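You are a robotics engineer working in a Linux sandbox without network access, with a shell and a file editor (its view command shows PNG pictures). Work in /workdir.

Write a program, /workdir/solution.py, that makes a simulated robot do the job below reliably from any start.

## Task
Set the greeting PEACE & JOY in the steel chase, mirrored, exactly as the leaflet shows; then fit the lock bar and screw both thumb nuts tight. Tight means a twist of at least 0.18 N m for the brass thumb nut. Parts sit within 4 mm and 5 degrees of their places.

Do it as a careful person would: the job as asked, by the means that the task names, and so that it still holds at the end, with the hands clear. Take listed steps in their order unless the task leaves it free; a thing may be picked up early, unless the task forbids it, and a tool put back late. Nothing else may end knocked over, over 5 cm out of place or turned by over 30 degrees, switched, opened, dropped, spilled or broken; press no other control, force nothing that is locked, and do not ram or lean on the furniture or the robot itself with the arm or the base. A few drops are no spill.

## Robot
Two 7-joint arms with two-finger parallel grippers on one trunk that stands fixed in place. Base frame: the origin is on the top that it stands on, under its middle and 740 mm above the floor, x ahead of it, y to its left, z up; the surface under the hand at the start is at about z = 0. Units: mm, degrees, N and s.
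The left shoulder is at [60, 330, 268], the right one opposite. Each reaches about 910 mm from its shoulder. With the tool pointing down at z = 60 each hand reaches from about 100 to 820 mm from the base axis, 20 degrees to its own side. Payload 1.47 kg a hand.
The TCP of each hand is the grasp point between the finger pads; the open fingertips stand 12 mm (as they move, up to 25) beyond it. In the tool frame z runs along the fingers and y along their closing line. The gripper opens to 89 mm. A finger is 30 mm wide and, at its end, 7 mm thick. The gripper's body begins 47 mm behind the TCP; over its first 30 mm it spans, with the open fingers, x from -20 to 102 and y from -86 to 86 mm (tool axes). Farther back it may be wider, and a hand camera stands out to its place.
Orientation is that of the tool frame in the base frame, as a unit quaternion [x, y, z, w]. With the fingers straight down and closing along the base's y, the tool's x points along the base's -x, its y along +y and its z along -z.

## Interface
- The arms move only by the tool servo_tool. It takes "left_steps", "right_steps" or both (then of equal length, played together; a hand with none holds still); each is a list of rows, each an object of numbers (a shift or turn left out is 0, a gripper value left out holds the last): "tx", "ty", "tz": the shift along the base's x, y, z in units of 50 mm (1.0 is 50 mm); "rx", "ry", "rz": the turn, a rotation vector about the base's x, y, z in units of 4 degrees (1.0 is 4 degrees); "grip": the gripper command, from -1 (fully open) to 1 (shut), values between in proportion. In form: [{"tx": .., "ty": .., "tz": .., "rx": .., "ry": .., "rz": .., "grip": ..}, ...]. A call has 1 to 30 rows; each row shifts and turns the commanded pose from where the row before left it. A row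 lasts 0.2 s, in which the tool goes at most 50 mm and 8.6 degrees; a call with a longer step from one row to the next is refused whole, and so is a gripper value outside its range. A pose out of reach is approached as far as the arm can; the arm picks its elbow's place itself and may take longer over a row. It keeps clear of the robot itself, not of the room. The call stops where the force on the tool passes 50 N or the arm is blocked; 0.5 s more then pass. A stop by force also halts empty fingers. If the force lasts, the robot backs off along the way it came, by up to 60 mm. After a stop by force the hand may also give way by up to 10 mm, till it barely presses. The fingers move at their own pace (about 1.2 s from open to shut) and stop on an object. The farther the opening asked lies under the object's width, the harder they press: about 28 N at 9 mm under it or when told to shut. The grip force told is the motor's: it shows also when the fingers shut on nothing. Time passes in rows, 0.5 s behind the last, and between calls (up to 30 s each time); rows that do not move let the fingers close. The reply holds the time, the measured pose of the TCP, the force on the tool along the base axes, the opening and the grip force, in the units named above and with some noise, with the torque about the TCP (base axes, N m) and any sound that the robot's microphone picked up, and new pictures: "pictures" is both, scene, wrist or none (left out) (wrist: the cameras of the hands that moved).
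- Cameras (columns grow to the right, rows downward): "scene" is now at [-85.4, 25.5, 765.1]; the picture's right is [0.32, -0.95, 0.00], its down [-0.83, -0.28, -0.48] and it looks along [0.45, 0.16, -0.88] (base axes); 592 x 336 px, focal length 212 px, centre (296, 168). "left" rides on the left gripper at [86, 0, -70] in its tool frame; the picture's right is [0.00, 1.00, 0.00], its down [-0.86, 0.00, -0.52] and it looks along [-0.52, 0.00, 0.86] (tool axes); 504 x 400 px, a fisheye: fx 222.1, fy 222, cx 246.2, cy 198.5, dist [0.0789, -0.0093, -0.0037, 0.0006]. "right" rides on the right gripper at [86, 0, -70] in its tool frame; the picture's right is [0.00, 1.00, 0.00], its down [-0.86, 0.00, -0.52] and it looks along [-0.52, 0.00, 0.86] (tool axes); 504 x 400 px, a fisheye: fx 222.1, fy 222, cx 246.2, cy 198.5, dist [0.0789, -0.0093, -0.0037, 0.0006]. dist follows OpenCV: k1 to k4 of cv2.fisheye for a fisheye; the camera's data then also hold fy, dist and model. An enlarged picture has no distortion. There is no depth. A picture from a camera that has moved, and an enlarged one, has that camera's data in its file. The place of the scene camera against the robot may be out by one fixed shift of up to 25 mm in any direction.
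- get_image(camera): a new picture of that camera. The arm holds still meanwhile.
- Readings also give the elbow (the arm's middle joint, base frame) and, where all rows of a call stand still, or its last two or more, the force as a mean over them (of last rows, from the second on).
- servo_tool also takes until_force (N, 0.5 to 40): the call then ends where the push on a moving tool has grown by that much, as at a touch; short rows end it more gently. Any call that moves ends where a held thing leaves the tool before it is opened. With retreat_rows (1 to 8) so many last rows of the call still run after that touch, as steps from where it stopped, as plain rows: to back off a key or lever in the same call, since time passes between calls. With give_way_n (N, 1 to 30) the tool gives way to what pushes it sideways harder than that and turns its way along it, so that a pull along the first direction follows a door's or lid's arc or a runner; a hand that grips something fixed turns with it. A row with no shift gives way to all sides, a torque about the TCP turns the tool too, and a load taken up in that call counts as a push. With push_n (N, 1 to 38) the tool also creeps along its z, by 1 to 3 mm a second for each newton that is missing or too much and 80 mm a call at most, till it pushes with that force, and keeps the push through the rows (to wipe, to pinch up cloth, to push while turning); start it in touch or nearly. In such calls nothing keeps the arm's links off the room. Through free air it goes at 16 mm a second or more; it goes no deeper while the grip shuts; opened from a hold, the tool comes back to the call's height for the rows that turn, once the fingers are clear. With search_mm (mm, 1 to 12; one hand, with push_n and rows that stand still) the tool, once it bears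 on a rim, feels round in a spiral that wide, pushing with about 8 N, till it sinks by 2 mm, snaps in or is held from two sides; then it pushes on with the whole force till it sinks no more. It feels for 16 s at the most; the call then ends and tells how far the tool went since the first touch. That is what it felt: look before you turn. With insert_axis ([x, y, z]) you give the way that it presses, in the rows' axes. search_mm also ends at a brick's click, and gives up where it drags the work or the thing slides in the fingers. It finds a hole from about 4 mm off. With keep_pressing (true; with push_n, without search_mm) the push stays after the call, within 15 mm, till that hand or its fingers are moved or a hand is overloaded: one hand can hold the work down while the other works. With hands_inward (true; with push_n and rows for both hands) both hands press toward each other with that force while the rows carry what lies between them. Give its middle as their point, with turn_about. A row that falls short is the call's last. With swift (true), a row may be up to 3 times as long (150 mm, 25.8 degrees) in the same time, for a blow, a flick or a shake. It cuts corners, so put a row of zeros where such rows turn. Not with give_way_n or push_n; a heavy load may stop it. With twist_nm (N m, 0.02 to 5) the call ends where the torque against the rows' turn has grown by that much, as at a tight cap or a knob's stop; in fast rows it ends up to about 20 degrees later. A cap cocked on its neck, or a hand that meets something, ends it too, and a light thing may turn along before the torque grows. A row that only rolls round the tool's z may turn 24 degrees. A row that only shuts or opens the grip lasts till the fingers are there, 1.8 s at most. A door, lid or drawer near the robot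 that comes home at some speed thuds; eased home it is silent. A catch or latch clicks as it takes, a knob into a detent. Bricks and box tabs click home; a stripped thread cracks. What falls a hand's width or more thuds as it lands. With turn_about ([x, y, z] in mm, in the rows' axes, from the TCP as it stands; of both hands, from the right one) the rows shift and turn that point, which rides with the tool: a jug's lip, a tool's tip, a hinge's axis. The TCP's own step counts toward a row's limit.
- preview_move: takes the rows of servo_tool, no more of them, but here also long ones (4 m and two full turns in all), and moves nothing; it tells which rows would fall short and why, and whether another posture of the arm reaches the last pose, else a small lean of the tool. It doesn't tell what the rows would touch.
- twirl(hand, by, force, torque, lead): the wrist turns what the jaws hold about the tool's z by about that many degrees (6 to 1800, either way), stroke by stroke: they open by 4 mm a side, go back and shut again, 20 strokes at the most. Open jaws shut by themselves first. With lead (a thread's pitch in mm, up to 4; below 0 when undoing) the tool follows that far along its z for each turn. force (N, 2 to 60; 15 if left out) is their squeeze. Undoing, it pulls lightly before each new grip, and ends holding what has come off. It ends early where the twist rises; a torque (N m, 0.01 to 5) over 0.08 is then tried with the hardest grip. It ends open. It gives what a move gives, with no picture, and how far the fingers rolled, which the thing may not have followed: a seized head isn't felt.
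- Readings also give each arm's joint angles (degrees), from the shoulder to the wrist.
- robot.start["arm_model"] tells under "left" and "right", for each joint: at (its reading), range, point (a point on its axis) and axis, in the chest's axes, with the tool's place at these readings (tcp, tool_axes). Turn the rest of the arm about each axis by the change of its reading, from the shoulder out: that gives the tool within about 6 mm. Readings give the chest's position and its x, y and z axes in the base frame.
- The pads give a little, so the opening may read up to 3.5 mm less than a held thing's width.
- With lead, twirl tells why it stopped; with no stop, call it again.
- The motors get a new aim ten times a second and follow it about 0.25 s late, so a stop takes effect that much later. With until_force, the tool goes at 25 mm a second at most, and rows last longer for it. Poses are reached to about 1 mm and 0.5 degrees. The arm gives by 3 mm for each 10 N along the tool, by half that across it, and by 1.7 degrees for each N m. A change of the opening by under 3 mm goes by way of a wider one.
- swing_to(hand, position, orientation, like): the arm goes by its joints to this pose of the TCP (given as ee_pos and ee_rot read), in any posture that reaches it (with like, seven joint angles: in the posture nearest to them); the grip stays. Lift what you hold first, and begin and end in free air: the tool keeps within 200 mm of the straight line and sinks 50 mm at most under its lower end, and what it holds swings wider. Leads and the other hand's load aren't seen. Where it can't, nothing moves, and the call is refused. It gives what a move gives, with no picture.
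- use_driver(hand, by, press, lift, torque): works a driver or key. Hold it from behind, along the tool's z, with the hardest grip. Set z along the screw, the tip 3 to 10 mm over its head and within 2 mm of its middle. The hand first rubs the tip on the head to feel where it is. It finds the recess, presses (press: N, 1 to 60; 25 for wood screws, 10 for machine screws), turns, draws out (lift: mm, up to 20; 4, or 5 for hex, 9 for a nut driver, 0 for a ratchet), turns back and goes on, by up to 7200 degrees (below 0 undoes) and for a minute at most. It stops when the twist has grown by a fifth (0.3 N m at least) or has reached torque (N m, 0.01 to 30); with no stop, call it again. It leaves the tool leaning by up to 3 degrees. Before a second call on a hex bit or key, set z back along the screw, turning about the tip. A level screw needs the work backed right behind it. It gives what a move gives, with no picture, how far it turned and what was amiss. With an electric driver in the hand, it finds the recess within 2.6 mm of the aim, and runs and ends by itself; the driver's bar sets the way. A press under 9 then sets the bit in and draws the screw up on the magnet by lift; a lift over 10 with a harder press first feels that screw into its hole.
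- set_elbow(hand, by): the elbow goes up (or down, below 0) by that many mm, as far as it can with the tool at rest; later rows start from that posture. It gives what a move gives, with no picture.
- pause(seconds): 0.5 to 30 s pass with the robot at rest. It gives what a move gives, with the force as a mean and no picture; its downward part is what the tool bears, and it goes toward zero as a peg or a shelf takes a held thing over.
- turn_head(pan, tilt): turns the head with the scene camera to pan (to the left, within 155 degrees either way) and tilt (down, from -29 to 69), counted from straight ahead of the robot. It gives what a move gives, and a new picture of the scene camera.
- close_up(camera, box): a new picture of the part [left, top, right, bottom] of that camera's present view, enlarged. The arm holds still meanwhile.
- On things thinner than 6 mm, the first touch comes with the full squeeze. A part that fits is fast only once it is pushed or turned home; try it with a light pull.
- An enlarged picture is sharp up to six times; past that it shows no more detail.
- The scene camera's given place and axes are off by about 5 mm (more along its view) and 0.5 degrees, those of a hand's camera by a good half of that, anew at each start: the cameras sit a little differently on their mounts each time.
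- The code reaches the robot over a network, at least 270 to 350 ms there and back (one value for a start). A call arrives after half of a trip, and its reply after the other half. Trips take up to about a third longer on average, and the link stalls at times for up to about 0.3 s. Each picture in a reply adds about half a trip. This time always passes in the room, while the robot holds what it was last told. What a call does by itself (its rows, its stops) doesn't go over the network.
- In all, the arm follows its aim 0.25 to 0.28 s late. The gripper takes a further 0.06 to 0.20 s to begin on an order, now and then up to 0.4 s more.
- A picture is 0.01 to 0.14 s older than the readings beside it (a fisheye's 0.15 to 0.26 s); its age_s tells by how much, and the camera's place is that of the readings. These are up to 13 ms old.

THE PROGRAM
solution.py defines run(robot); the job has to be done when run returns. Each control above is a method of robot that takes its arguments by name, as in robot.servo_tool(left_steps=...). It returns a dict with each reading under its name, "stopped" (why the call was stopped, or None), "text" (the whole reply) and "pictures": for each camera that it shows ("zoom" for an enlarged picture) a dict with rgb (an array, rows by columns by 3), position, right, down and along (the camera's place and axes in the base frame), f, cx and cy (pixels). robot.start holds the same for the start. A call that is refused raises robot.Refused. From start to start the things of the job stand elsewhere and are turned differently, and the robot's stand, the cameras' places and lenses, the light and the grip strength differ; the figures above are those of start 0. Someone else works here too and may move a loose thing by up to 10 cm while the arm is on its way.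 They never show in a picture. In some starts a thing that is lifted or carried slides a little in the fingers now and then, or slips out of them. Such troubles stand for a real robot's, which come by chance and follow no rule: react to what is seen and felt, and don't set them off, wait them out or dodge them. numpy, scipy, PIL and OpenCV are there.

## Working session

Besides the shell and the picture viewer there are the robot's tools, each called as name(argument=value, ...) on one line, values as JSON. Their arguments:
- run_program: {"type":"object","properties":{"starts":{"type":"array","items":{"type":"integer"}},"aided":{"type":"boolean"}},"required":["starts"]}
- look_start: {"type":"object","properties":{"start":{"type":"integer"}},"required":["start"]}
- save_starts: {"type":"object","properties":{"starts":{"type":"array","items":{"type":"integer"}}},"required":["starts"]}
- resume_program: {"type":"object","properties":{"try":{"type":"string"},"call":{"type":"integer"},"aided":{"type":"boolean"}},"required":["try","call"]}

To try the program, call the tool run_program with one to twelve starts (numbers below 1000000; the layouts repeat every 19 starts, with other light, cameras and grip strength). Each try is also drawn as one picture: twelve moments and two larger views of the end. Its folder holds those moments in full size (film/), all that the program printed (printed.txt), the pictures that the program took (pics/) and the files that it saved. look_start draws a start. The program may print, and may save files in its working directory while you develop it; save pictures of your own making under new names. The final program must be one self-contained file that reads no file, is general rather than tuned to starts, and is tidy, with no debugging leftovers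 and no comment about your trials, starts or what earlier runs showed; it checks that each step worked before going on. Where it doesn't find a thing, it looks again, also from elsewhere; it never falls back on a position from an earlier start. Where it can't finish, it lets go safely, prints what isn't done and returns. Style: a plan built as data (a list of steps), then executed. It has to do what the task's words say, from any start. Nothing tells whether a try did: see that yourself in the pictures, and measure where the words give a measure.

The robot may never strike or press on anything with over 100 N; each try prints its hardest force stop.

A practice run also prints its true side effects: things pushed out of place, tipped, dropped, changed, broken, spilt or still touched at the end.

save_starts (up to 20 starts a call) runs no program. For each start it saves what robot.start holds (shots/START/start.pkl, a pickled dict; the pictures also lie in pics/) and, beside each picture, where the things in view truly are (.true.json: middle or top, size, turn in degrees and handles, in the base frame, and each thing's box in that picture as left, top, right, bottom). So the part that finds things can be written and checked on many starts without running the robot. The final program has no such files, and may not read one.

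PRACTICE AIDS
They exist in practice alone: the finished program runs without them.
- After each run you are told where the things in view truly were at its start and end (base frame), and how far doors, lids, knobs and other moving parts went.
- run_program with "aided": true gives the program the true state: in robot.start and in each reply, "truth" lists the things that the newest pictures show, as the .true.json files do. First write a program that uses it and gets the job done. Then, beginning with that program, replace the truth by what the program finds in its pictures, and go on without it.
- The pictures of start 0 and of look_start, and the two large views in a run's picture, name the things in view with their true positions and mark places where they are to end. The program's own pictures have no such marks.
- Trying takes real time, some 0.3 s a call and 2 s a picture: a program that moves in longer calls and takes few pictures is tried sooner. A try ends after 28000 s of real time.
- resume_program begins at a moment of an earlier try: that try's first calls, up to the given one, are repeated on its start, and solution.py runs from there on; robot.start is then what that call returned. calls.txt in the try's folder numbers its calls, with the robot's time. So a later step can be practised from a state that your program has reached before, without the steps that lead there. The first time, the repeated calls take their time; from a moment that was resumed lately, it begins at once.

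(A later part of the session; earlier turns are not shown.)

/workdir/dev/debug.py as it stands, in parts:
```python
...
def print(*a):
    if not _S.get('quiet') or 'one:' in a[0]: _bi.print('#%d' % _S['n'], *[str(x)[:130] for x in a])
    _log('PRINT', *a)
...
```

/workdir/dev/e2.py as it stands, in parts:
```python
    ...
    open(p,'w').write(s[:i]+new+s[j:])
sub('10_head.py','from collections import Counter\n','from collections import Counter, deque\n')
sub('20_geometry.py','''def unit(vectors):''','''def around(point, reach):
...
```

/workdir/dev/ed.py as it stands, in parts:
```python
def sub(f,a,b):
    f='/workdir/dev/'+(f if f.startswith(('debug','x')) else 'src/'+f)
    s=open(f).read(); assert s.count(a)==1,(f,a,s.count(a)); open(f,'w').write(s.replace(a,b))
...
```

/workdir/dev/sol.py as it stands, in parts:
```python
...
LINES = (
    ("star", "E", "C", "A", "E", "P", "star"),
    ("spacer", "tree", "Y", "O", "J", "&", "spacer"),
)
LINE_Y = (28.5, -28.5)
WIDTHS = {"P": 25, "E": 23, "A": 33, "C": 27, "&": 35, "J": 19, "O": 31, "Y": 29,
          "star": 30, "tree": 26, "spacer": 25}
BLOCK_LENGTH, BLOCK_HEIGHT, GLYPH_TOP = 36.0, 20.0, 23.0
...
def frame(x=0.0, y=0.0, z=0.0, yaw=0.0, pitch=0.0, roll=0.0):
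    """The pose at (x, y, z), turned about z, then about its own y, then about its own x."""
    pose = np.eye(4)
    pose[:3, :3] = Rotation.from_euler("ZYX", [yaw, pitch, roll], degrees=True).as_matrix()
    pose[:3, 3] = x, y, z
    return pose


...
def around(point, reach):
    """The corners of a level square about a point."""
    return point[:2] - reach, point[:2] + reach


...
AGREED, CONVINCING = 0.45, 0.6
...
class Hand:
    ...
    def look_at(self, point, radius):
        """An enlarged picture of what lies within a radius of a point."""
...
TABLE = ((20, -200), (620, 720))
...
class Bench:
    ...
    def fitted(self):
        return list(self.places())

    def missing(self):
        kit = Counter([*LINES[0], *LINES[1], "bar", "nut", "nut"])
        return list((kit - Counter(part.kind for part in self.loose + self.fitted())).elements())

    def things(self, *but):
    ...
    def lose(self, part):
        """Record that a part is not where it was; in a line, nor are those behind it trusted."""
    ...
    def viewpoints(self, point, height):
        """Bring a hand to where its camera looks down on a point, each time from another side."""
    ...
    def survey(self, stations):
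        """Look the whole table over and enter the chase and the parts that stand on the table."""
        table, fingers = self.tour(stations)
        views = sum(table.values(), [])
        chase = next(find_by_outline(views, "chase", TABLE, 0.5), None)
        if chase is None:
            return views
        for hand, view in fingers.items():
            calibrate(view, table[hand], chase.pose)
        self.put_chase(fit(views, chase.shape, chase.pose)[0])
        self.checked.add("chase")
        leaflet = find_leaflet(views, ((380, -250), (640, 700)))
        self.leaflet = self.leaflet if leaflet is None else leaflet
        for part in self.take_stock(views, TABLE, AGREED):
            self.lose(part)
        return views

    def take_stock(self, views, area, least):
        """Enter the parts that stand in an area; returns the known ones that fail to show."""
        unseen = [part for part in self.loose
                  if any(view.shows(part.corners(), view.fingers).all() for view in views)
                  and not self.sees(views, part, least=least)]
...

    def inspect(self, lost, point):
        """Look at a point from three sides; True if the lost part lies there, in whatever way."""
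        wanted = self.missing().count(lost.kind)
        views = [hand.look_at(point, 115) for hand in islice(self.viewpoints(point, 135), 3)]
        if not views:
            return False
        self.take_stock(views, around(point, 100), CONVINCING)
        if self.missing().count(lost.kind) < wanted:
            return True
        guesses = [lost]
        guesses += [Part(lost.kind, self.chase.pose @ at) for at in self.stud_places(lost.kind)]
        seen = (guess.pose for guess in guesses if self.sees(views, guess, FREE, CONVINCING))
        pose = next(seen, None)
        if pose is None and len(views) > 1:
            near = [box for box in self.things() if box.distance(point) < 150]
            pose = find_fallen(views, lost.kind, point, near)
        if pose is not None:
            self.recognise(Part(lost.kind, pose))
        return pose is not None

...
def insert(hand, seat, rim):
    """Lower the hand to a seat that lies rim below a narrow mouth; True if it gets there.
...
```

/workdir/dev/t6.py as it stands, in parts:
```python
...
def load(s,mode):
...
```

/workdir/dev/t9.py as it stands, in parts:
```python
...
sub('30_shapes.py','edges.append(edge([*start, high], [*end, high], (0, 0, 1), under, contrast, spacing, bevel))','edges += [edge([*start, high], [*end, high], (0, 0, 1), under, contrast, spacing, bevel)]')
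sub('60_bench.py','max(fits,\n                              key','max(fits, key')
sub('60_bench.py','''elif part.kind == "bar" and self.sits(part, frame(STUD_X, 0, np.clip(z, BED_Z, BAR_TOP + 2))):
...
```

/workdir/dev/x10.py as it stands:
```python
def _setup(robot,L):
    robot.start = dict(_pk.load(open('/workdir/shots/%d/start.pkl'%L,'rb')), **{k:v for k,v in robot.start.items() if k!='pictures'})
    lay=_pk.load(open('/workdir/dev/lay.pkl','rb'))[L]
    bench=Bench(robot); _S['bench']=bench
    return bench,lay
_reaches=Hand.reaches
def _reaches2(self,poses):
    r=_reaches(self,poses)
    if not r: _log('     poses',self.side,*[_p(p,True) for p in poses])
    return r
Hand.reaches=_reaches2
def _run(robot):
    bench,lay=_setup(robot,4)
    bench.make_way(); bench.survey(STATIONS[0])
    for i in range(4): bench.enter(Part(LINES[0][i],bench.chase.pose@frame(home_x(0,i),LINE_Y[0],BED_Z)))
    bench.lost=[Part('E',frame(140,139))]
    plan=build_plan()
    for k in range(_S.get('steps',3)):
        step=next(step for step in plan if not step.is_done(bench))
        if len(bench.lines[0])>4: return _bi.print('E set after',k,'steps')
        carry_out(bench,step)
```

```bash
cd /workdir/dev/src && cat 80_job.py
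```

```text
# ---------------------------------------------------------------------------------------------
# The job
# ---------------------------------------------------------------------------------------------

NUT_TORQUE, THREAD_PITCH = 0.3, 1.0
MOST_ATTEMPTS = 10   # at one step, while the job gets no further


def empty_hands(bench):
    for hand in bench.hands:
        if hand.load:
            empty_hand(bench, hand)
        hand.draw_back()


def find_things(bench):
    """Look for lost parts where they were last; failing that, look the whole table over."""
    def all_found():
        return "chase" in bench.checked and not bench.missing()

    for part in list(bench.lost) if "chase" in bench.checked else ():
        if part.kind in bench.missing():
            bench.seek(part)
    for stations in STATIONS:
        if not all_found():
            views = bench.survey(stations)
    if "chase" in bench.checked and bench.missing():
        for spot in find_warm_spots(views, TABLE, bench.obstacles()):
            for kind in set(bench.missing()):
                bench.inspect(Part(kind, frame(*spot)), spot)
    if not all_found():
        missing = bench.missing() if "chase" in bench.checked else ["chase"]
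        raise Setback("not found: " + ", ".join(missing))
    bench.lost = []


def fallen_parts(bench):
    return [part for part in bench.loose if not part.stands_on_table]


def stand_up_fallen(bench):
    """Stand a fallen part upright, or put it where it can be turned up; then look anew."""
    posts = [hand.post for hand in bench.hands]
    for part in sorted(fallen_parts(bench), key=lambda part: -part.middle[2]):
        for stance in stances(part):
            grips = [grip for goal in stances(part) if lean_of(goal) < lean_of(stance) - 45
                     for grip in fetching_grips(Part(part.kind, stance), goal, posts)]
            grips = grips if lean_of(stance) > 45 else fitting_grips(part.kind)
            holds = list(product(bench.hands, grips))
            moved = move_aside(bench, part, stance, holds)
            if moved:
                return bench.lose(moved)
    bench.reconsider(fallen_parts(bench))
    raise Setback("neither hand can get at it")


def insert(hand, seat, rim):
    """Lower the hand to a seat that lies rim below a narrow mouth; True if it gets there.

    Where it bears on the rim, it feels round for the mouth.
    """
    def to_go():
        return hand.pose[2, 3] - seat[2, 3]

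    def lower(force):
        hand.feel(shifted(hand.pose, (0, 0, -to_go())), force, stride=1.2)

    above = shifted(seat, (0, 0, rim + 3))
    hand.move(above, stride=10)
    hand.settle(above, within=0.35)
    if hand.feel(seat, stride=1.2) and to_go() > 1:
        lower(force=8)
    for width in (3, 5):
        if to_go() > 2.5:
            hand.servo([{}] * 3, push_n=6, search_mm=width, insert_axis=[0, 0, -1])
            hand.check_load()
            hand.move(shifted(hand.pose, (0, 0, 2)), stride=2)
            lower(force=3)
    return to_go() <= 2.5


def put_in(bench, kind, ways, rim):
    """Bring a part and lower it into the chase; returns the hand and the last pose of its way."""
    hand, tools = bring(bench, kind, ways)
    if not insert(hand, tools[0], rim):
        raise Setback(f"the {kind} does not go in")
    return hand, tools[-1]


def leave_in_chase(bench, hand, height, freedoms=UPRIGHT):
    part = leave(bench, hand, bench.chase.pose @ frame(z=height), freedoms)
    if part in bench.loose:
        bench.lose(part)
        raise Setback(f"the {part.kind} does not sit in its place")


def set_block(bench, line, index):
    """Lower a block into its channel behind the others and slide them all toward the wall.

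    Where the hand cannot reach that far it only makes room for the next block, which pushes on.
    """
    kind, blocks = LINES[line][index], bench.lines[line]
    home, spare = home_x(line, index), leeway(line, index)
    short = bench.in_chase(blocks[-1])[0, 3] - home_x(line, index - 1) if blocks else 0
    ways = [[frame(home + x, LINE_Y[line], BED_Z + 0.5) for x in (max(stop, short) + 3.5, stop)]
            for stop in np.linspace(0, spare, int(np.ceil(spare / 15)) + 1)]
    hand, stop = put_in(bench, kind, ways, RAIL_Z - BED_Z - 0.5)
    along = bench.chase.pose[:3, 0]
    for force in (5, 6, 7, 7):
        to_go = (hand.pose[:3, 3] - stop[:3, 3]) @ along
        if to_go > 0.7 or force == 5:
            hand.feel(shifted(hand.pose, -(to_go + 0.7) * along), force, give_way_n=1.5)
    leave_in_chase(bench, hand, BED_Z, LEVEL)


def fit_bar(bench):
    """Thread the bar on the studs as far as the fingers can follow it beside the type."""
    hand, _ = put_in(bench, "bar", [[frame(STUD_X, 0, STUD_Z - 7.5)]], 7.5)
    leave_in_chase(bench, hand, BED_Z)


def hand_for(bench, part, grips):
    """A hand and a grip with which to work on a fitted part."""
    choice = choose(bench, [part], grips, [[part.pose]])
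    if not choice:
        bench.failed_grasps.clear()
        raise Setback(f"neither hand can get at the {part.kind}")
    return choice[1:3]


def press_bar(bench):
    """Work the bar down the studs with the shut fingers, and feel that it lies on the bed."""
    bar, tips = bench.bar, BAR_SIZE[2] + fingertip(0)
    pokes = [Grip(frame(5, 0, tips, yaw) @ DOWN, 0, 0) for yaw in (90, 270)]
    hand, grip = hand_for(bench, bar, pokes)
    home = bar.pose @ grip.pose
    bench.travel(hand, backed(home, 60))
    hand.grip(0)
    if not insert(hand, home, BAR_SIZE[2] + 3):
        bar.pose = shifted(bar.pose, (0, 0, hand.pose[2, 3] - home[2, 3]))
        bench.bar, bench.loose = None, [*bench.loose, bar]
        raise Setback("the bar sticks on the studs")
    if not hand.feel(backed(home, -6), force=5, stride=1.2):
        bench.lose(bar)
        raise Setback("the bar is not under the fingers")
    hand.draw_back()
    bench.checked.add(bar)


def start_nut(bench, stud_y):
    ways = [[frame(STUD_X, stud_y, THREAD_Z, yaw)] for yaw in range(0, 360, 90)]
    hand, _ = put_in(bench, "nut", ways, STUD_Z - THREAD_Z)
    hand.servo([{}] * 3, push_n=5)
    leave_in_chase(bench, hand, THREAD_Z)


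def tighten_nut(bench, stud_y):
    """Turn a nut down onto the bar till it takes the torque, centring on it anew for each bout.

    It is held higher up than for carrying, so that the fingers stay above the type as it sinks.
    """
    nut = bench.nuts[stud_y]
    grips = [replace(grip, pose=backed(grip.pose, 4)) for grip in fitting_grips("nut")]
    hand, grip = hand_for(bench, nut, grips)
    reach_for(bench, hand, nut, grip)
    for _ in range(6):
        height = np.clip(nut.pose[2, 3], BAR_TOP + 2, THREAD_Z) + grip.pose[2, 3]
        hand.settle(frame(*nut.pose[:2, 3], height, yaw_of(hand.pose @ DOWN)) @ DOWN, within=0.6)
        reply = hand.call(bench.robot.twirl, hand=hand.side, by=1800, torque=NUT_TORQUE,
                          lead=THREAD_PITCH)
        nut.pose[2, 3] = np.clip(nut.pose[2, 3] - 2, BAR_TOP, THREAD_Z - 2)   # about one bout down
        confirm(bench, hand, nut, UPRIGHT)
        if "torque asked for" in (reply["stopped"] or "") and nut.pose[2, 3] < BAR_TOP + 2:
            hand.draw_back()
            return bench.checked.add(nut)
    raise Setback("the nut does not get tight on the bar")


def proof(bench, name):
    """Check that every fitted part sits in its place, from other sides too if there is doubt."""
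    doubtful = bench.places()
    for hand in islice(bench.viewpoints(bench.chase.middle, STATION_Z - 20), 3):
        view = hand.look_at(bench.chase.middle, 150)
        if not bench.track_chase(view):
            bench.checked.discard("chase")
            raise Setback("the chase is not where it was")
        for part, place in list(doubtful.items()):
            part.pose = bench.chase.pose @ place
            if bench.sees([view], part) and bench.sits(part, place):
                del doubtful[part]
        if not doubtful:
            return bench.checked.add(name)
    for part in doubtful:
        if part not in bench.lost:
            bench.lose(part)
    raise Setback("out of place: " + ", ".join(part.kind for part in doubtful))


@dataclass(frozen=True)
class Step:
    title: str
    action: Callable     # works on the step, or raises Setback
    is_done: Callable


def build_plan():
    """The steps in their order. The first three come due again whenever something goes wrong."""
    def checked(what):
        return lambda bench: what in bench.checked

    def block_step(line, index):
        return Step(f"set {LINES[line][index]} as block {index + 1} of line {line + 1}",
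                    lambda bench: set_block(bench, line, index),
                    lambda bench: len(bench.lines[line]) > index)

    def nut_steps(name, y):
        return [Step(f"put the {name} thumb nut on its stud", lambda bench: start_nut(bench, y),
                     lambda bench: y in bench.nuts),
                Step(f"screw the {name} thumb nut tight", lambda bench: tighten_nut(bench, y),
                     lambda bench: bench.nuts.get(y) in bench.checked)]

    return [
        Step("have the hands empty and up", empty_hands,
             lambda bench: not any(hand.load or hand.is_low for hand in bench.hands)),
        Step("find the chase and all parts", find_things,
             lambda bench: "chase" in bench.checked and not bench.missing()),
        Step("stand up what has fallen", stand_up_fallen, lambda bench: not fallen_parts(bench)),
        *(block_step(line, index) for line in (0, 1) for index in range(len(LINES[line]))),
        Step("check both lines", lambda bench: proof(bench, "lines"), checked("lines")),
        Step("put the lock bar on the studs", fit_bar, lambda bench: bench.bar is not None),
        Step("press the lock bar down", press_bar, lambda bench: bench.bar in bench.checked),
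        *nut_steps("upper", STUD_Y[0]),
        *nut_steps("lower", STUD_Y[1]),
        Step("check the locked forme", lambda bench: proof(bench, "forme"), checked("forme")),
        Step("take the hands clear", Bench.make_way,
             lambda bench: all(map(bench.is_resting, bench.hands))),
    ]


def carry_out(bench, step):
    try:
        step.action(bench)
    except (Setback, bench.robot.Refused) as setback:
        print(f"{step.title}: {setback}")


def let_go(bench):
    """Lower any load till it rests on something, open the fingers and take the hands clear."""
    for hand in bench.hands:
        if hand.load:
            hand.load = None
            hand.feel(shifted(hand.pose, (0, 0, -hand.pose[2, 3])), stride=4)
            hand.grip(hand.opening + 9)
    bench.make_way()


def run(robot):
    bench, plan, attempts = Bench(robot), build_plan(), Counter()
    while max(attempts.values(), default=0) < MOST_ATTEMPTS:
        step = next((step for step in plan if not step.is_done(bench)), None)
        if step is None:
            print("Done: the greeting is set and locked.")
            return
        attempts[step, len(bench.fitted())] += 1
        carry_out(bench, step)
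    carry_out(bench, plan[0])
    carry_out(bench, Step("let go", let_go, None))
    print("Not done:", "; ".join(step.title for step in plan if not step.is_done(bench)))
```

```bash
cd /workdir/dev/src && cat 50_hand.py; cat ../debug.py
```

```text
# ---------------------------------------------------------------------------------------------
# The hands
# ---------------------------------------------------------------------------------------------

DOWN = frame(pitch=180)   # fingers straight down and closing along y, camera toward -x
FULL_OPENING, LOOKING_OPENING = 89.0, 49.0
WRIST_BEHIND = 247.0
POST_BERTH = 9.0
WIDE_BOX, FINGER_BOX = (150, 0, 342, 240), (170, 190, 322, 300)


class Setback(Exception):
    """Something went wrong that another attempt at the step may put right."""


@lru_cache(maxsize=None)
def hand_outline(opening):
    """Points on the hand in the tool frame, and the room that each of them needs."""
    tip, inner = fingertip(opening), opening / 2
    groups = (
        (np.linspace(-15, 15, 7), (inner, inner + 7), (tip, tip - 8, tip - 16), 0.8),
        (np.linspace(-10, 10, 4), (inner + 14,), (tip - 9, tip - 20), 0.0),
        ((-15, 15), (inner + 17, 55 + 0.35 * opening), (-45, -75), 6.0),
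        ((-30, 30), (0, 25, 51), (-50, -150), 6.0),
        ((70, 86, 102), (0, 13), (-55, -90), 6.0),
        ((-45, 0, 45), (0, 45), (-170, -230, -290), 10.0),
    )
    rows = np.array([(x, side * y, z, room) for xs, ys, zs, room in groups
                     for x, y, z, side in product(xs, ys, zs, (1, -1))])
    return rows[:, :3], rows[:, 3]


def clearances(poses, opening, boxes, load=None):
    """The room to spare between the boxes and the hand with its load, at each of the poses."""
    outline, room = hand_outline(round(opening))
    if load:
        outline, room = np.vstack([outline, load.corners()]), np.r_[room, [3.0] * 8]
    points = np.array([transform(pose, outline) for pose in poses])
    return np.min([(box.distance(points) - room).min(axis=1) for box in boxes], axis=0)


def clearance(poses, opening, boxes, load=None):
    return clearances(poses, opening, boxes, load).min()


def backed(pose, by):
    return pose @ frame(z=-by)


def as_row(shift, turn):
    values = np.r_[shift / 50.0, turn / 4.0].tolist()
    return dict(zip(("tx", "ty", "tz", "rx", "ry", "rz"), values))


class Hand:
    """One arm with its gripper and camera; readings is shared and always holds the newest."""

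    def __init__(self, robot, side, readings):
        self.robot, self.side, self.readings = robot, side, readings
        self.base = np.array(robot.start["arm_model"][side]["point"][0][:2])
        self.post = Post(self.base)
        self.lens = robot.start["pictures"][side]
        self.mount = np.zeros(6)
        self.offsets = []
        self.load = None   # the part held, posed in the tool frame
        self.load_width = 0.0

    @property
    def pose(self):
        pose = frame(*self.readings[f"{self.side}_ee_pos"])
        pose[:3, :3] = Rotation.from_quat(self.readings[f"{self.side}_ee_rot"]).as_matrix()
        return pose

    @property
    def opening(self):
        return self.readings[f"{self.side}_gripper_width"]

    @property
    def twist(self):
        """The last joint's angle, counted the same way round for both arms."""
        return self.readings[f"{self.side}_joint angles"][6] * (1 if self.side == "left" else -1)

    @property
    def is_low(self):
        return self.pose[2, 3] < 85

    def call(self, control, **arguments):
        reply = control(**arguments)
        self.readings.update(reply)
        return reply

    def servo(self, rows, **options):
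        """Play rows, however many; returns why they were stopped, if they were."""
        for first in range(0, len(rows), 30):
            steps = {f"{self.side}_steps": rows[first:first + 30]}
            stopped = self.call(self.robot.servo_tool, **steps, **options)["stopped"]
            if stopped:
                return stopped
        return ""

    def rows(self, poses, stride, turn_stride=8.5):
        rows = []
        for start, end in zip([self.pose, *poses], poses):
            shift, turn = end[:3, 3] - start[:3, 3], turn_between(start, end)
            count = int(max(np.linalg.norm(shift) / stride, np.linalg.norm(turn) / turn_stride)) + 1
            rows += [as_row(shift / count, turn / count)] * count
        return rows

    def check_load(self):
        if self.load and self.opening < self.load_width - 5:
            raise Setback(f"the {self.load.kind} slipped out of the fingers")

    def move(self, *poses, stride=48.0):
        """Go through the poses in free air, gently with a load."""
        stopped = self.servo(self.rows(poses, min(stride, 23.0) if self.load else stride))
        self.check_load()
        if "left the tool" in stopped and not self.load:
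            stopped = self.servo(self.rows(poses, stride))
        if "blocked" in stopped:
            self.raise_elbow()
        if stopped or np.linalg.norm(self.pose[:3, 3] - poses[-1][:3, 3]) > 12:
            raise Setback(f"the {self.side} hand did not arrive: {stopped or 'out of reach'}")

    def settle(self, pose, within=0.4):
        """Take up what is left of the way to a pose."""
        for _ in range(3):
            if apart(self.pose, pose) > within or abs(self.pose[2, 3] - pose[2, 3]) > 1:
                self.move(pose, stride=10.0)

    def feel(self, pose, force=3.0, stride=2.0, **options):
        """Go slowly toward a pose; True if something was touched on the way."""
        stopped = self.servo(self.rows([pose], stride), until_force=force, **options)
        self.check_load()
        return bool(stopped)

    def grip(self, opening):
        self.servo([{"grip": float(np.clip(1 - 2 * opening / FULL_OPENING, -1, 1))}])

    def raised(self, pose, by):
        """A pose so much higher, and as much farther out as keeps the hand off its own arm."""
        pose = shifted(pose, (0, 0, by))
        lack = max(POST_BERTH - clearance([pose], LOOKING_OPENING, [self.post]), 0)
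        return shifted(pose, (*lack * unit(pose[:2, 3] - self.base), 0))

    def hover(self, grasp):
        """The pose from which the hand takes a last look before it comes down to a grasp."""
        return self.raised(backed(grasp, 30), 60)

    def way_back(self, pose):
        """The poses by which the fingers leave things on the table: the way they came, then up."""
        return backed(pose, 15), self.raised(backed(pose, 30), 35)

    def draw_back(self):
        """Take the fingers up; toward the arm's own base where the other arm is in the way."""
        if self.is_low:
            clear, above = self.way_back(self.pose)
            if not self.reaches([clear, above]):
                above = shifted(above, (*-25 * unit(self.wrist(above)), 0))
            self.move(clear, above, stride=25)

    def reaches(self, poses):
        """Whether the arm can go through the poses from where it is."""
        steps = {f"{self.side}_steps": self.rows(poses, np.inf, np.inf)}
        try:
            return "fall short" not in self.robot.preview_move(**steps)["text"]
        except self.robot.Refused:
            return False

    def polar(self, pose):
        """A pose as radius, bearing, height, spin, pitch and roll about the arm's own base.

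        Spin is the yaw less the bearing; the wrist can turn to any spin short of a half turn.
        The present pose may lie beyond that; then the last joint tells on which side.
        """
        out = pose[:2, 3] - self.base
        yaw, pitch, roll = Rotation.from_matrix((pose @ DOWN)[:3, :3]).as_euler("ZYX", degrees=True)
        near = self.twist if np.array_equal(pose, self.pose) else 0.0
        spin = near + wrapped(yaw - heading(out) + 180 - near)
        return np.array([np.linalg.norm(out), heading(out), pose[2, 3], spin, pitch, roll])

    def posed(self, polar):
        radius, bearing, height, spin, pitch, roll = polar
        facing = frame(*self.base, height, bearing)
        return facing @ frame(radius, 0, 0, spin - 180, pitch, roll) @ DOWN

    def arc(self, corners, fineness=1.0):
        """The poses on the way through polar corners, without the first."""
        poses = []
        for start, end in zip(corners, corners[1:]):
            radius, bearing, height, spin, pitch, roll = change = end - start
            length = np.linalg.norm([radius, np.radians(bearing) * max(start[0], end[0]), height])
            turn = np.linalg.norm([bearing + spin, pitch, roll])
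            count = int(np.ceil(max(length / 44, turn / 7.9) * fineness - 1e-6))
            poses += [self.posed(start + change * (k + 1) / count) for k in range(count)]
        return poses

    def wrist(self, pose):
        return transform(pose, (0, 0, -WRIST_BEHIND))[:2] - self.base

    def wrist_radius(self, pose):
        return float(np.linalg.norm(self.wrist(pose)))

    def cramp(self, pose):
        """Above 1 where the wrist comes too near the body, or too near to being straight.

        The wrist straightens as the fingers point away from the arm's base, the sooner the lower.
        """
        radius = self.wrist_radius(pose)
        outward = np.degrees(np.arcsin(unit(self.wrist(pose)) @ pose[:2, 2]))
        return max(205 / radius, outward / (radius / 30 + max(pose[2, 3] - 30, 0) / 8))

    def elbow_swing(self):
        """How far the elbow has swung out to a side."""
        x, y = unit(self.wrist(self.pose))
        return abs((self.readings[f"{self.side}_elbow"][:2] - self.base) @ (-y, x))

    def raise_elbow(self):
        self.call(self.robot.set_elbow, hand=self.side, by=200)

    def look(self, box):
        picture = self.robot.close_up(camera=self.side, box=list(box))["pictures"]["zoom"]
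        tool = tool_behind(picture)
        self.offsets.append(self.pose[:3, 3] - tool[:3, 3])
        tool = shifted(tool, np.median(self.offsets, axis=0))
        return View(picture, tool, self.opening, self.mount)

    def look_at(self, point, radius):
        """An enlarged picture of what lies within a radius of a point."""
        x, y, z = transform(inverse(self.pose @ frame(*CAMERA_AT) @ CAMERA_AXES), point)
        angle = np.arctan2(np.hypot(x, y), z)
        bent = angle * np.polyval([*self.lens["dist"][::-1], 1], angle ** 2)
        middle = (self.lens["cx"], self.lens["cy"]) + self.lens["f"] * bent * unit(np.array([x, y]))
        half = self.lens["f"] * np.arctan2(radius, np.linalg.norm([x, y, z]))
        middle = np.clip(middle, half, np.array(self.lens["rgb"].shape[1::-1]) - half)
        return self.look(np.r_[middle - half, middle + half].tolist())


# ==== development logging ====
import pickle as _pk, builtins as _bi, time as _tm, traceback as _tb
np.set_printoptions(suppress=True, linewidth=200, precision=1)
_S = {'f': None, 'views': [], 'n': 0, 'bench': None, 't0': _tm.time()}
import warnings as _w; _w.simplefilter('ignore', UserWarning)
def _log(*a):
    if _S['f']: _bi.print(*a, file=_S['f'], flush=True)
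def _p(T, tool=False):
    e = Rotation.from_matrix((T @ DOWN if tool else T)[:3, :3]).as_euler('ZYX', degrees=True)
    return '(%.1f %.1f %.1f|%.1f %.1f %.1f)' % (*T[:3, 3], *e)
def print(*a):
    if not _S.get('quiet') or 'one:' in a[0]: _bi.print('#%d' % _S['n'], *[str(x)[:130] for x in a])
    _log('PRINT', *a)
class _Rob:
    def __init__(s, r): s.r = r; s.start = r.start; s.Refused = r.Refused
    def __getattr__(s, name):
        def f(**k):
            if _S['n'] > _S.get('cap', 1600) or _tm.time() - _S['t0'] > _S.get('secs', 2700): raise SystemExit('capped')
            try: rep = getattr(s.r, name)(**k)
            except s.Refused as e:
                _S['n'] += 1; _log('#%d' % _S['n'], name, 'REFUSED', e); raise
            _S['n'] += 1
            h = k.get('hand') or k.get('camera') or ('left' if 'left_steps' in k else 'right')
            extra = [l for l in rep['text'].split('\n') if not l.startswith(('left_', 'right_', 'time', 'chest', 'head pan', 'stops so far', 'left joints', 'right joints'))]
            opts = {a: (len(b) if a.endswith('steps') else b) for a, b in k.items() if a not in ('box', 'hand', 'camera')}
            if name == 'close_up':
                _S['truth'] = rep.get('truth'); return rep
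            if name == 'preview_move':
                if 'fall short' in rep['text']: _log('#%d' % _S['n'], '  preview', opts, ' '.join(extra)[:260])
                return rep
            if h + '_ee_pos' in rep:
                T = frame(*rep[h + '_ee_pos']); T[:3, :3] = Rotation.from_quat(rep[h + '_ee_rot']).as_matrix()
                b = _S['bench']; hd = [x for x in b.hands if x.side == h][0]
                rel = 'load ' + _p(inverse(b.chase.pose) @ T @ hd.load.pose) if hd.load else ''
                who = [fr.name for fr in _tb.extract_stack()[:-1] if fr.name not in ('call', 'servo', 'w')][-2:]
                _log('#%d' % _S['n'], 't%.0f' % rep['time'], h[0].upper(), '.'.join(who), list(opts.values()), _p(T, True), rel, 'w', rep[h + '_gripper_width'], 'F', rep[h + '_ft_force'],
                     'J3 %.0f' % rep[h + '_joint angles'][2], 'EY %.0f' % rep[h + '_elbow'][1], 'STOP ' + str(rep['stopped']).split('; the commanded')[0].replace('the force on the tool changed by as much as was asked','touch') if rep['stopped'] else '', ' | '.join(e for e in extra if str(rep['stopped']) not in e))
            return rep
        return f
_look = Hand.look
def _look2(self, box):
    v = _look(self, box); v.n = _S['n']
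    _S['views'].append(dict(n=v.n, truth=_S.get('truth'), side=self.side, tool=v.tool, opening=v.opening, f=v.focal, c=v.centre, mount=v.mount, load=self.load and (self.load.kind, self.load.pose.copy()),
        chase=_S['bench'].chase and _S['bench'].chase.pose, fitted=[(p.kind, p.pose) for p in _S['bench'].fitted()], loose=[(p.kind, p.pose) for p in _S['bench'].loose],
        jpg=cv2.imencode('.jpg', v.rgb.astype(np.uint8), [cv2.IMWRITE_JPEG_QUALITY, 97, cv2.IMWRITE_JPEG_SAMPLING_FACTOR, cv2.IMWRITE_JPEG_SAMPLING_FACTOR_444])[1]))
    return v
Hand.look = _look2
_fit = fit
def fit(views, shape, pose, *a, **k):
    r = _fit(views, shape, pose, *a, **k)
    who = _tb.extract_stack()[-2].name
    if _S['f'] and views and not who.startswith(('find_', '<', 'best_fit', 'resting')):
        _log('   v%d' % views[0].n, who, [n for n, s in SHAPES.items() if s is shape], _p(r[0]), 'd', _p(inverse(pose) @ r[0]), 'a %.2f' % r[1],
             'in chase ' + _p(inverse(_S['bench'].chase.pose) @ r[0]) if _S['bench'].chase and r[0][2, 3] > 5 else '')
    return r
_fit_held = fit_held
def fit_held(view, load):
    r = _fit_held(view, load)
    _log('   v%d' % view.n, 'fit_held', load.kind, 'd', _p(inverse(load.pose) @ r[0]), 'a %.2f' % r[1])
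    return r
_find_fallen = find_fallen
def find_fallen(views, kind, point, boxes):
    r = _find_fallen(views, kind, point, boxes)
    _S['views'][-1]['fallen'] = dict(ns=[v.n for v in views], kind=kind, point=point, boxes=[(b.pose, b.low, b.high) for b in boxes], result=r)
    _log('   FALLEN', [v.n for v in views], kind, point, r is not None and (_p(r), 'lean %.0f' % lean_of(r), 'in chase', _p(inverse(_S['bench'].chase.pose) @ r)))
    return r
_carry_out = carry_out
def carry_out(bench, step):
    _S['bench'] = bench; _log('==', step.title, 'cpu %.0f' % _tm.process_time())
    return _carry_out(bench, step)
_run = run
def run(robot):
    _S['f'] = open('out.txt', 'w')
    try: _run(_Rob(robot))
    except SystemExit: _bi.print('capped')
    finally: _pk.dump(_S['views'], open('views.pkl', 'wb'))
```

```bash
cd /workdir/dev/src && cat 45_search.py; cat ../mock.py; ls /workdir /workdir/runs 2>/dev/null | tail -60
```

```text
# ---------------------------------------------------------------------------------------------
# Vision: finding things in a plan view of the table
# ---------------------------------------------------------------------------------------------

CELL = 1.5

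# The share of a shape's edges that must be seen where a pose puts them: for a thing that is
# expected there, and for one that has fallen.
AGREED, CONVINCING = 0.45, 0.6


class Plan:
    """Views merged on a level plane; rows run along the base's x and columns along its y."""

    def __init__(self, views, area, height, cell, feature):
        (x_low, y_low), (x_high, y_high) = area
        grid = np.meshgrid(np.arange(x_low, x_high, cell), np.arange(y_low, y_high, cell),
                           [height], indexing="ij")
        self.points, self.cell = np.concatenate(grid, axis=2), cell
        total, weight = 0.0, 1e-9
        for view in views:
            sight = self.points - view.camera()[:3, 3]
            shown = view.shows(self.points, view.fingers).astype(np.uint8)
            shown = cv2.erode(shown, np.ones((5, 5), np.uint8))
            trust = (shown * unit(sight)[..., 2] ** 12)[..., None]
            blur = 0.4 * cell * view.focal / abs(sight[0, 0, 2])
            total = total + trust * feature(view.colours(view.project(self.points), blur), view)
            weight = weight + trust
        self.image = (total / weight).astype(np.float32)
        self.seen = weight[..., 0] > 1e-6

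    def correlate(self, template):
        pad = len(template) // 2
        padded = np.pad(self.image, ((pad, pad), (pad, pad), (0, 0)))
        return cv2.matchTemplate(padded, template, cv2.TM_CCORR)

    def peaks(self, score, least, spacing, most):
        """The cells of the highest scores, at least spacing apart."""
        score, cells = score.copy(), []
        while len(cells) < most and score.max() > least:
            cell = np.unravel_index(score.argmax(), score.shape)
            score[np.linalg.norm(self.points - self.points[cell], axis=2) < spacing] = -np.inf
            cells.append(cell)
        return cells


def slopes_of(colours):
    """The change of log colour from cell to cell along x and along y."""
    image = cv2.GaussianBlur(np.log(colours + 12), (0, 0), 0.6)
    return cv2.Sobel(image, -1, 0, 1) / 8, cv2.Sobel(image, -1, 1, 0) / 8


def edge_feature(colours, view):
    """Edges as vectors of twice their direction, so that either polarity counts alike."""
    dx, dy = slopes_of(colours)
    doubled = np.dstack([(dx * dx - dy * dy).mean(2), (2 * dx * dy).mean(2)])
    return doubled / (np.linalg.norm(doubled, axis=2, keepdims=True) + 0.02 ** 2)


def rise_feature(colours, view):
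    """Edges as vectors toward their brighter side."""
    rise = np.dstack([slope.mean(2) for slope in slopes_of(colours)])
    return rise / (np.linalg.norm(rise, axis=2, keepdims=True) + 0.03)


def lightness(colours):
    """A lightness in which every glyph, black, red or green, is dark on its wood."""
    return np.minimum(0.8 * colours[..., 0], colours[..., 1])


def ink_feature(colours, view):
    """Lightness, and warmth against the grey table."""
    colours = view.balanced(colours)
    warmth = (colours[..., 0] - colours[..., 2]) / colours.sum(axis=2)
    return np.dstack([lightness(colours), warmth])


def outline_template(shape, yaw, cell):
    """The edge_feature of a shape's top face, scaled so that a perfect match scores one."""
    top = shape.edges[abs(shape.edges[:, 2] - shape.face) < 0.7]
    turn = frame(yaw=yaw)
    half = int(np.hypot(*shape.size[:2]) / 2 / cell) + 2
    cells = np.round(transform(turn, top[:, :3])[:, :2] / cell).astype(int) + half
    x, y, _ = transform(turn, top[:, 3:6]).T
    template = np.zeros((2 * half + 1, 2 * half + 1, 2), np.float32)
    np.add.at(template, tuple(cells.T), np.c_[y * y - x * x, -2 * x * y] / len(top))
    return template


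def find_by_outline(views, kind, area, least, allowed=True):
    """Upright things of one kind whose outline scores at least so much, the best first."""
    shape = SHAPES[kind]
    cell = 2 * CELL if kind == "chase" else CELL
    plan = Plan(views, area, shape.face, cell, edge_feature)
    yaws = np.arange(0, shape.period or 1, np.degrees(2.5 * cell / np.hypot(*shape.size[:2])))
    scores = np.array([plan.correlate(outline_template(shape, yaw, cell)) for yaw in yaws])
    for row, column in plan.peaks(scores.max(0) * allowed, least, 22, 6):
        x, y, _ = plan.points[row, column]
        pose = frame(x, y, 0, yaws[scores[:, row, column].argmax()])
        pose, agreement = fit(views, shape, pose, reaches=(2 * cell, 2, 1.2, 1.2))
        if agreement > AGREED or kind == "chase":
            yield Part(kind, pose)


@lru_cache(maxsize=None)
def glyph_templates(cell, half):
    """Every glyph at every tenth degree: labels, patterns of zero mean and unit length, masks."""
    labels, patterns, masks, fine, size = [], [], [], 6, 2 * half + 1

    def drawn(outlines, yaw):
        canvas = np.zeros((size * fine, size * fine), np.float32)
        turned = [np.array(line) @ frame(yaw=yaw)[:2, :2].T for line in outlines]
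        corners = [np.round(line[:, ::-1] * fine / cell + (size * fine - 1) / 2) for line in turned]
        cv2.fillPoly(canvas, [line.astype(np.int32) for line in corners], 1.0)
        canvas = cv2.GaussianBlur(canvas, (0, 0), 0.5 * fine)
        return cv2.resize(canvas, (size, size), interpolation=cv2.INTER_AREA).ravel()

    for kind in GLYPHS:
        x, y = WIDTHS[kind] / 2, BLOCK_LENGTH / 2
        for yaw in range(0, SHAPES[kind].period, 10):
            mask = drawn([rectangle(-x, -y, x, y)], yaw) > 0.8
            pattern = -drawn(glyph_outlines(kind), yaw)
            labels.append((kind, yaw))
            patterns.append(unit((pattern - pattern[mask].mean()) * mask))
            masks.append(mask)
    return labels, np.array(patterns, np.float32), np.array(masks, np.float32)


def face_sightings(views, kind, pose, hiders=()):
    """For each view of a block's face: its colours, where they should be ink, and its slant."""
    x, y = np.meshgrid(np.arange(1, WIDTHS[kind] - 0.9, 0.5) - WIDTHS[kind] / 2,
                       np.arange(1, BLOCK_LENGTH - 0.9, 0.5) - BLOCK_LENGTH / 2)
    points = transform(pose, np.dstack([x, y, np.full_like(x, BLOCK_HEIGHT)]))
    for view in views:
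        shown = view.shows(points, [*view.fingers, *hiders])
        sight = unit(transform(inverse(pose), view.camera()[:3, 3]) - (0, 0, BLOCK_HEIGHT))
        if shown.mean() > 0.5 and sight[2] > 0.1:
            ink = np.zeros(x.shape, np.float32)
            for height in np.linspace(0, GLYPH_TOP - BLOCK_HEIGHT, 7):
                origin = (x[0, 0], y[0, 0]) + height * sight[:2] / sight[2]
                corners = [np.round((line - origin) * 16).astype(np.int32)
                           for line in glyph_outlines(kind)]
                cv2.fillPoly(ink, corners, 1.0, shift=3)
            colours = view.balanced(view.colours(view.project(points)))
            yield colours[shown], cv2.GaussianBlur(ink, (0, 0), 1.0)[shown], sight[2] * shown.mean()


def likeness(views, kind, pose):
    """The correlation of what the views show on a type block's face with its glyph."""
    total, weight = 0.0, 1e-9
    for colours, ink, slant in face_sightings(views, kind, pose):
        shade = -lightness(colours)
        total += slant ** 8 * unit(shade - shade.mean()) @ unit(ink - ink.mean())
        weight += slant ** 8
    return float(total / weight)


def inking(views, kind, pose, hiders):
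    """By how many square millimetres ink outweighs bare wood where a pose puts a glyph."""
    total = 0.0
    for colours, ink, slant in face_sightings(views, kind, pose, hiders):
        wooden = -np.diff(colours).max(axis=1) > 0.03 * colours.sum(axis=1)
        total += slant * ink @ np.where(wooden, -0.25, 0.25)
    return total


def find_type(views, plan, allowed):
    """The type blocks that stand face up in a plan of ink_feature."""
    half = 17
    labels, patterns, masks = glyph_templates(plan.cell, half)
    windows = np.lib.stride_tricks.sliding_window_view(
        np.pad(plan.image[..., 0], half), (2 * half + 1, 2 * half + 1))

    def scores(rows, columns):
        patches = windows[rows, columns].reshape(len(rows), -1)
        spread = patches ** 2 @ masks.T - (patches @ masks.T) ** 2 / masks.sum(1)
        return patches @ patterns.T / np.sqrt(np.maximum(spread, 0) + 0.5)

    best = np.zeros(allowed.shape, np.float32)
    cells = np.argwhere(allowed)
    for first in range(0, len(cells), 4000):
        rows, columns = cells[first:first + 4000].T
        best[rows, columns] = scores(rows, columns).max(1)
    blocks = []
    for row, column in plan.peaks(best, 0.6, 10, 40):
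        kind, yaw = labels[scores([row], [column]).argmax()]
        pose = frame(*plan.points[row, column, :2], 0, yaw)
        if all(apart(pose, block.pose) > 18 for block in blocks):
            pose, agreement = fit(views, SHAPES[kind], pose)
            if agreement > AGREED and likeness(views, kind, pose) > 0.55:
                blocks.append(Part(kind, pose))
    return blocks


def bore_shade(views, nut):
    """How light the middle of a nut's head is against the ring round it; a knob has no bore."""
    rings = np.array([np.c_[circle(radius), np.full(16, NUT_SIZE[2] - 1)] for radius in (1, 7)])
    points = transform(nut.pose, rings)
    shades = [view.colours(view.project(points))[..., 0] for view in views
              if view.shows(points, view.fingers).all()]
    return min((bore.mean() / np.percentile(ring, 20) for bore, ring in shades), default=1.0)


def is_upturned(views, nut):
    """Whether what looks like an upright nut is rather one that stands on its head."""
    poses = nut.pose, nut.pose @ frame(z=NUT_SIZE[2], roll=180)
    upright, upturned = (fit(views, nut.shape, pose)[1] for pose in poses)
    return upturned > upright


def find_parts(views, area, taken):
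    """The kit's parts that stand upright on the table within an area, outside the boxes taken."""
    plan = Plan(views, area, SHAPES["E"].face, CELL, ink_feature)
    warmth = cv2.blur(plan.image[..., 1], (13, 13))
    wooden = cv2.blur((plan.image[..., 1] > 0.1).astype(np.float32), (21, 21)) > 0.2
    feet = plan.points * (1, 1, 0) + (0, 0, 7)

    def free(parts):
        boxes = [*taken, *(box for part in parts for box in part.boxes())]
        return np.all([plan.seen, *(box.distance(feet) > 6 for box in boxes)], axis=0)

    parts = list(find_by_outline(views, "bar", area, 0.75, free([])))
    brass = find_by_outline(views, "nut", area, 0.75, free(parts) & (warmth > 0.2))
    parts += [nut for nut in brass if bore_shade(views, nut) < 0.75 and not is_upturned(views, nut)]
    parts += find_type(views, plan, free(parts) & wooden)
    parts += find_by_outline(views, "spacer", area, 0.58, free(parts) & (warmth < 0.02))
    return parts


def find_warm_spots(views, area, taken):
    """Where something of the colour of wood or brass lies outside the boxes taken."""
    plan = Plan(views, area, 12.0, 2 * CELL, ink_feature)
    warm = cv2.blur((plan.image[..., 1] > 0.1).astype(np.float32), (7, 7))
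    free = np.all([plan.seen, *(box.distance(plan.points) > 12 for box in taken)], axis=0)
    return [plan.points[cell] for cell in plan.peaks(warm * free, 0.5, 50, 3)]


def find_leaflet(views, area):
    """The pose of the middle of the leaflet's foot, x pointing behind it; None if not seen."""
    cell = 4.0
    plan = Plan(views, area, 0.0, cell, rise_feature)
    half = int(LEAFLET_WIDTH / 2 / cell) + 1
    foot = np.outer(np.arange(1 - half, half), (0, 1, 0))
    best, pose = 0.35, None
    for yaw in np.arange(-30, 30.1, 1.0):
        turn = frame(yaw=yaw)
        template = np.zeros((2 * half + 1, 2 * half + 1, 2), np.float32)
        cells = np.round(transform(turn, foot)[:, :2]).astype(int) + half
        np.add.at(template, tuple(cells.T), turn[:2, 0] / len(foot))
        score = plan.correlate(template)
        for peak in plan.peaks(score, best, 1, 1):
            best, pose = score[peak], frame(*plan.points[peak], yaw)
    return pose
from vw import *
import cam, time
class R:
    class Refused(Exception): pass
    def __init__(s,n): s.start=pickle.load(open(f'/workdir/shots/{n}/start.pkl','rb'))
    def preview_move(s,**k): return dict(text='ok')
def bench_at(run,n=None):
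    d=[d for d in allv(run) if n is None or d['n']<=n][-1]
    b=Bench(R(int(run.split('start')[1])%19)); b.chase=Part('chase',d['chase'])
    for h in b.hands:
        T=RESTS[h.side]; h.readings[h.side+'_ee_pos']=T[:3,3]; h.readings[h.side+'_ee_rot']=Rotation.from_matrix(T[:3,:3]).as_quat(); h.readings[h.side+'_gripper_width']=45
    for k,p in d['fitted']+d['loose']: b.recognise(Part(k,p))
    return b
class Got(Exception): pass
def _pick(bench,hand,part,grip): raise Got(hand,part,grip)
sol.pick=_pick
028_start69
028_start70
028_start73
028_start74
028_start75
029_start100
029_start101
029_start102
029_start103
029_start104
029_start105
029_start106
029_start107
029_start108
029_start109
029_start110
029_start111
030_start112
030_start113
030_start114
030_start115
030_start116
030_start117
030_start118
031_start114
032_start114
033_start114
034_start114
035_start100
035_start101
035_start103
035_start104
035_start108
035_start110
035_start112
035_start114
036_start119
036_start120
036_start121
036_start122
036_start123
036_start124
036_start125
036_start126
036_start127
037_start128
037_start129
037_start130
037_start131
037_start132
037_start133
037_start134
037_start135
037_start136
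037_start137
038_start137
039_start0
039_start1
039_start2
039_start3
```

```bash
cd /workdir/dev && cat ed.py && python3 - <<'E'
import pickle, numpy as np, sol
from sol import *
lays=pickle.load(open('lay.pkl','rb'))
kit=Counter([*LINES[0],*LINES[1],'bar','nut','nut'])
for L in range(19):
    c=Counter(k for k,p in lays[L]['loose'])
    if c!=kit: print(L,c-kit,kit-c)
lo=lays[4]['loose']
for i,(k,p) in enumerate(lo):
    if k=='tree' and abs(p[1,3]+87)<6:
        lo[i]=('star',frame(183,-87,0,-84)); print('fixed')
pickle.dump(lays,open('lay.pkl','wb'))
E
python3 - <<'E'
import sys; sys.path.insert(0,'/workdir/dev')
from ed import sub
sub('10_head.py','''LINE_Y = (28.5, -28.5)
''','''LINE_Y = (28.5, -28.5)
KIT = Counter([*LINES[0], *LINES[1], "bar", "nut", "nut"])
''')
sub('60_bench.py','''    def missing(self):
        kit = Counter([*LINES[0], *LINES[1], "bar", "nut", "nut"])
        return list((kit - Counter(part.kind for part in self.loose + self.fitted())).elements())
''','''    def stock(self):
        return Counter(part.kind for part in self.loose + self.fitted())

    def missing(self):
        return list((KIT - self.stock()).elements())
''')
sub('60_bench.py','''        for part in self.take_stock(views, TABLE, AGREED):
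            self.lose(part)
        return views
''','''        for part in self.take_stock(views, TABLE, AGREED):
            self.lose(part)
        too_many = [part for part in self.loose if part.kind in self.stock() - KIT]
        self.loose = [part for part in self.loose if part not in too_many]
        for part in too_many:
            self.look_closely(part.middle)
        return views
''')
sub('60_bench.py','''    def inspect(self, lost, point):
        """Look at a point from three sides; True if the lost part lies there, in whatever way."""
        wanted = self.missing().count(lost.kind)
        views = [hand.look_at(point, 115) for hand in islice(self.viewpoints(point, 135), 3)]
        if not views:
            return False
        self.take_stock(views, around(point, 100), CONVINCING)
''','''    def look_closely(self, point):
        """Pictures of a point from up to three sides; the parts that stand round it are entered."""
        views = [hand.look_at(point, 115) for hand in islice(self.viewpoints(point, 135), 3)]
        if views:
            self.take_stock(views, around(point, 100), CONVINCING)
        return views

    def inspect(self, lost, point):
        """Look closely at a point; True if the lost part lies there, in whatever way."""
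        wanted = self.missing().count(lost.kind)
        views = self.look_closely(point)
        if not views:
            return False
''')
E
cd /workdir/dev && sed -i "s/_S.get('steps',3)/_S.get('steps',12)/" x10.py && ./build.sh x10.py && echo built
```

```text
def sub(f,a,b):
    f='/workdir/dev/'+(f if f.startswith(('debug','x')) else 'src/'+f)
    s=open(f).read(); assert s.count(a)==1,(f,a,s.count(a)); open(f,'w').write(s.replace(a,b))
def between(f,a,b,new):
    p='/workdir/dev/src/'+f; s=open(p).read(); i=s.index(a); j=s.index(b,i) if b else len(s)
    open(p,'w').write(s[:i]+new+s[j:])
4 Counter({'tree': 1}) Counter({'star': 1})
fixed
built
```

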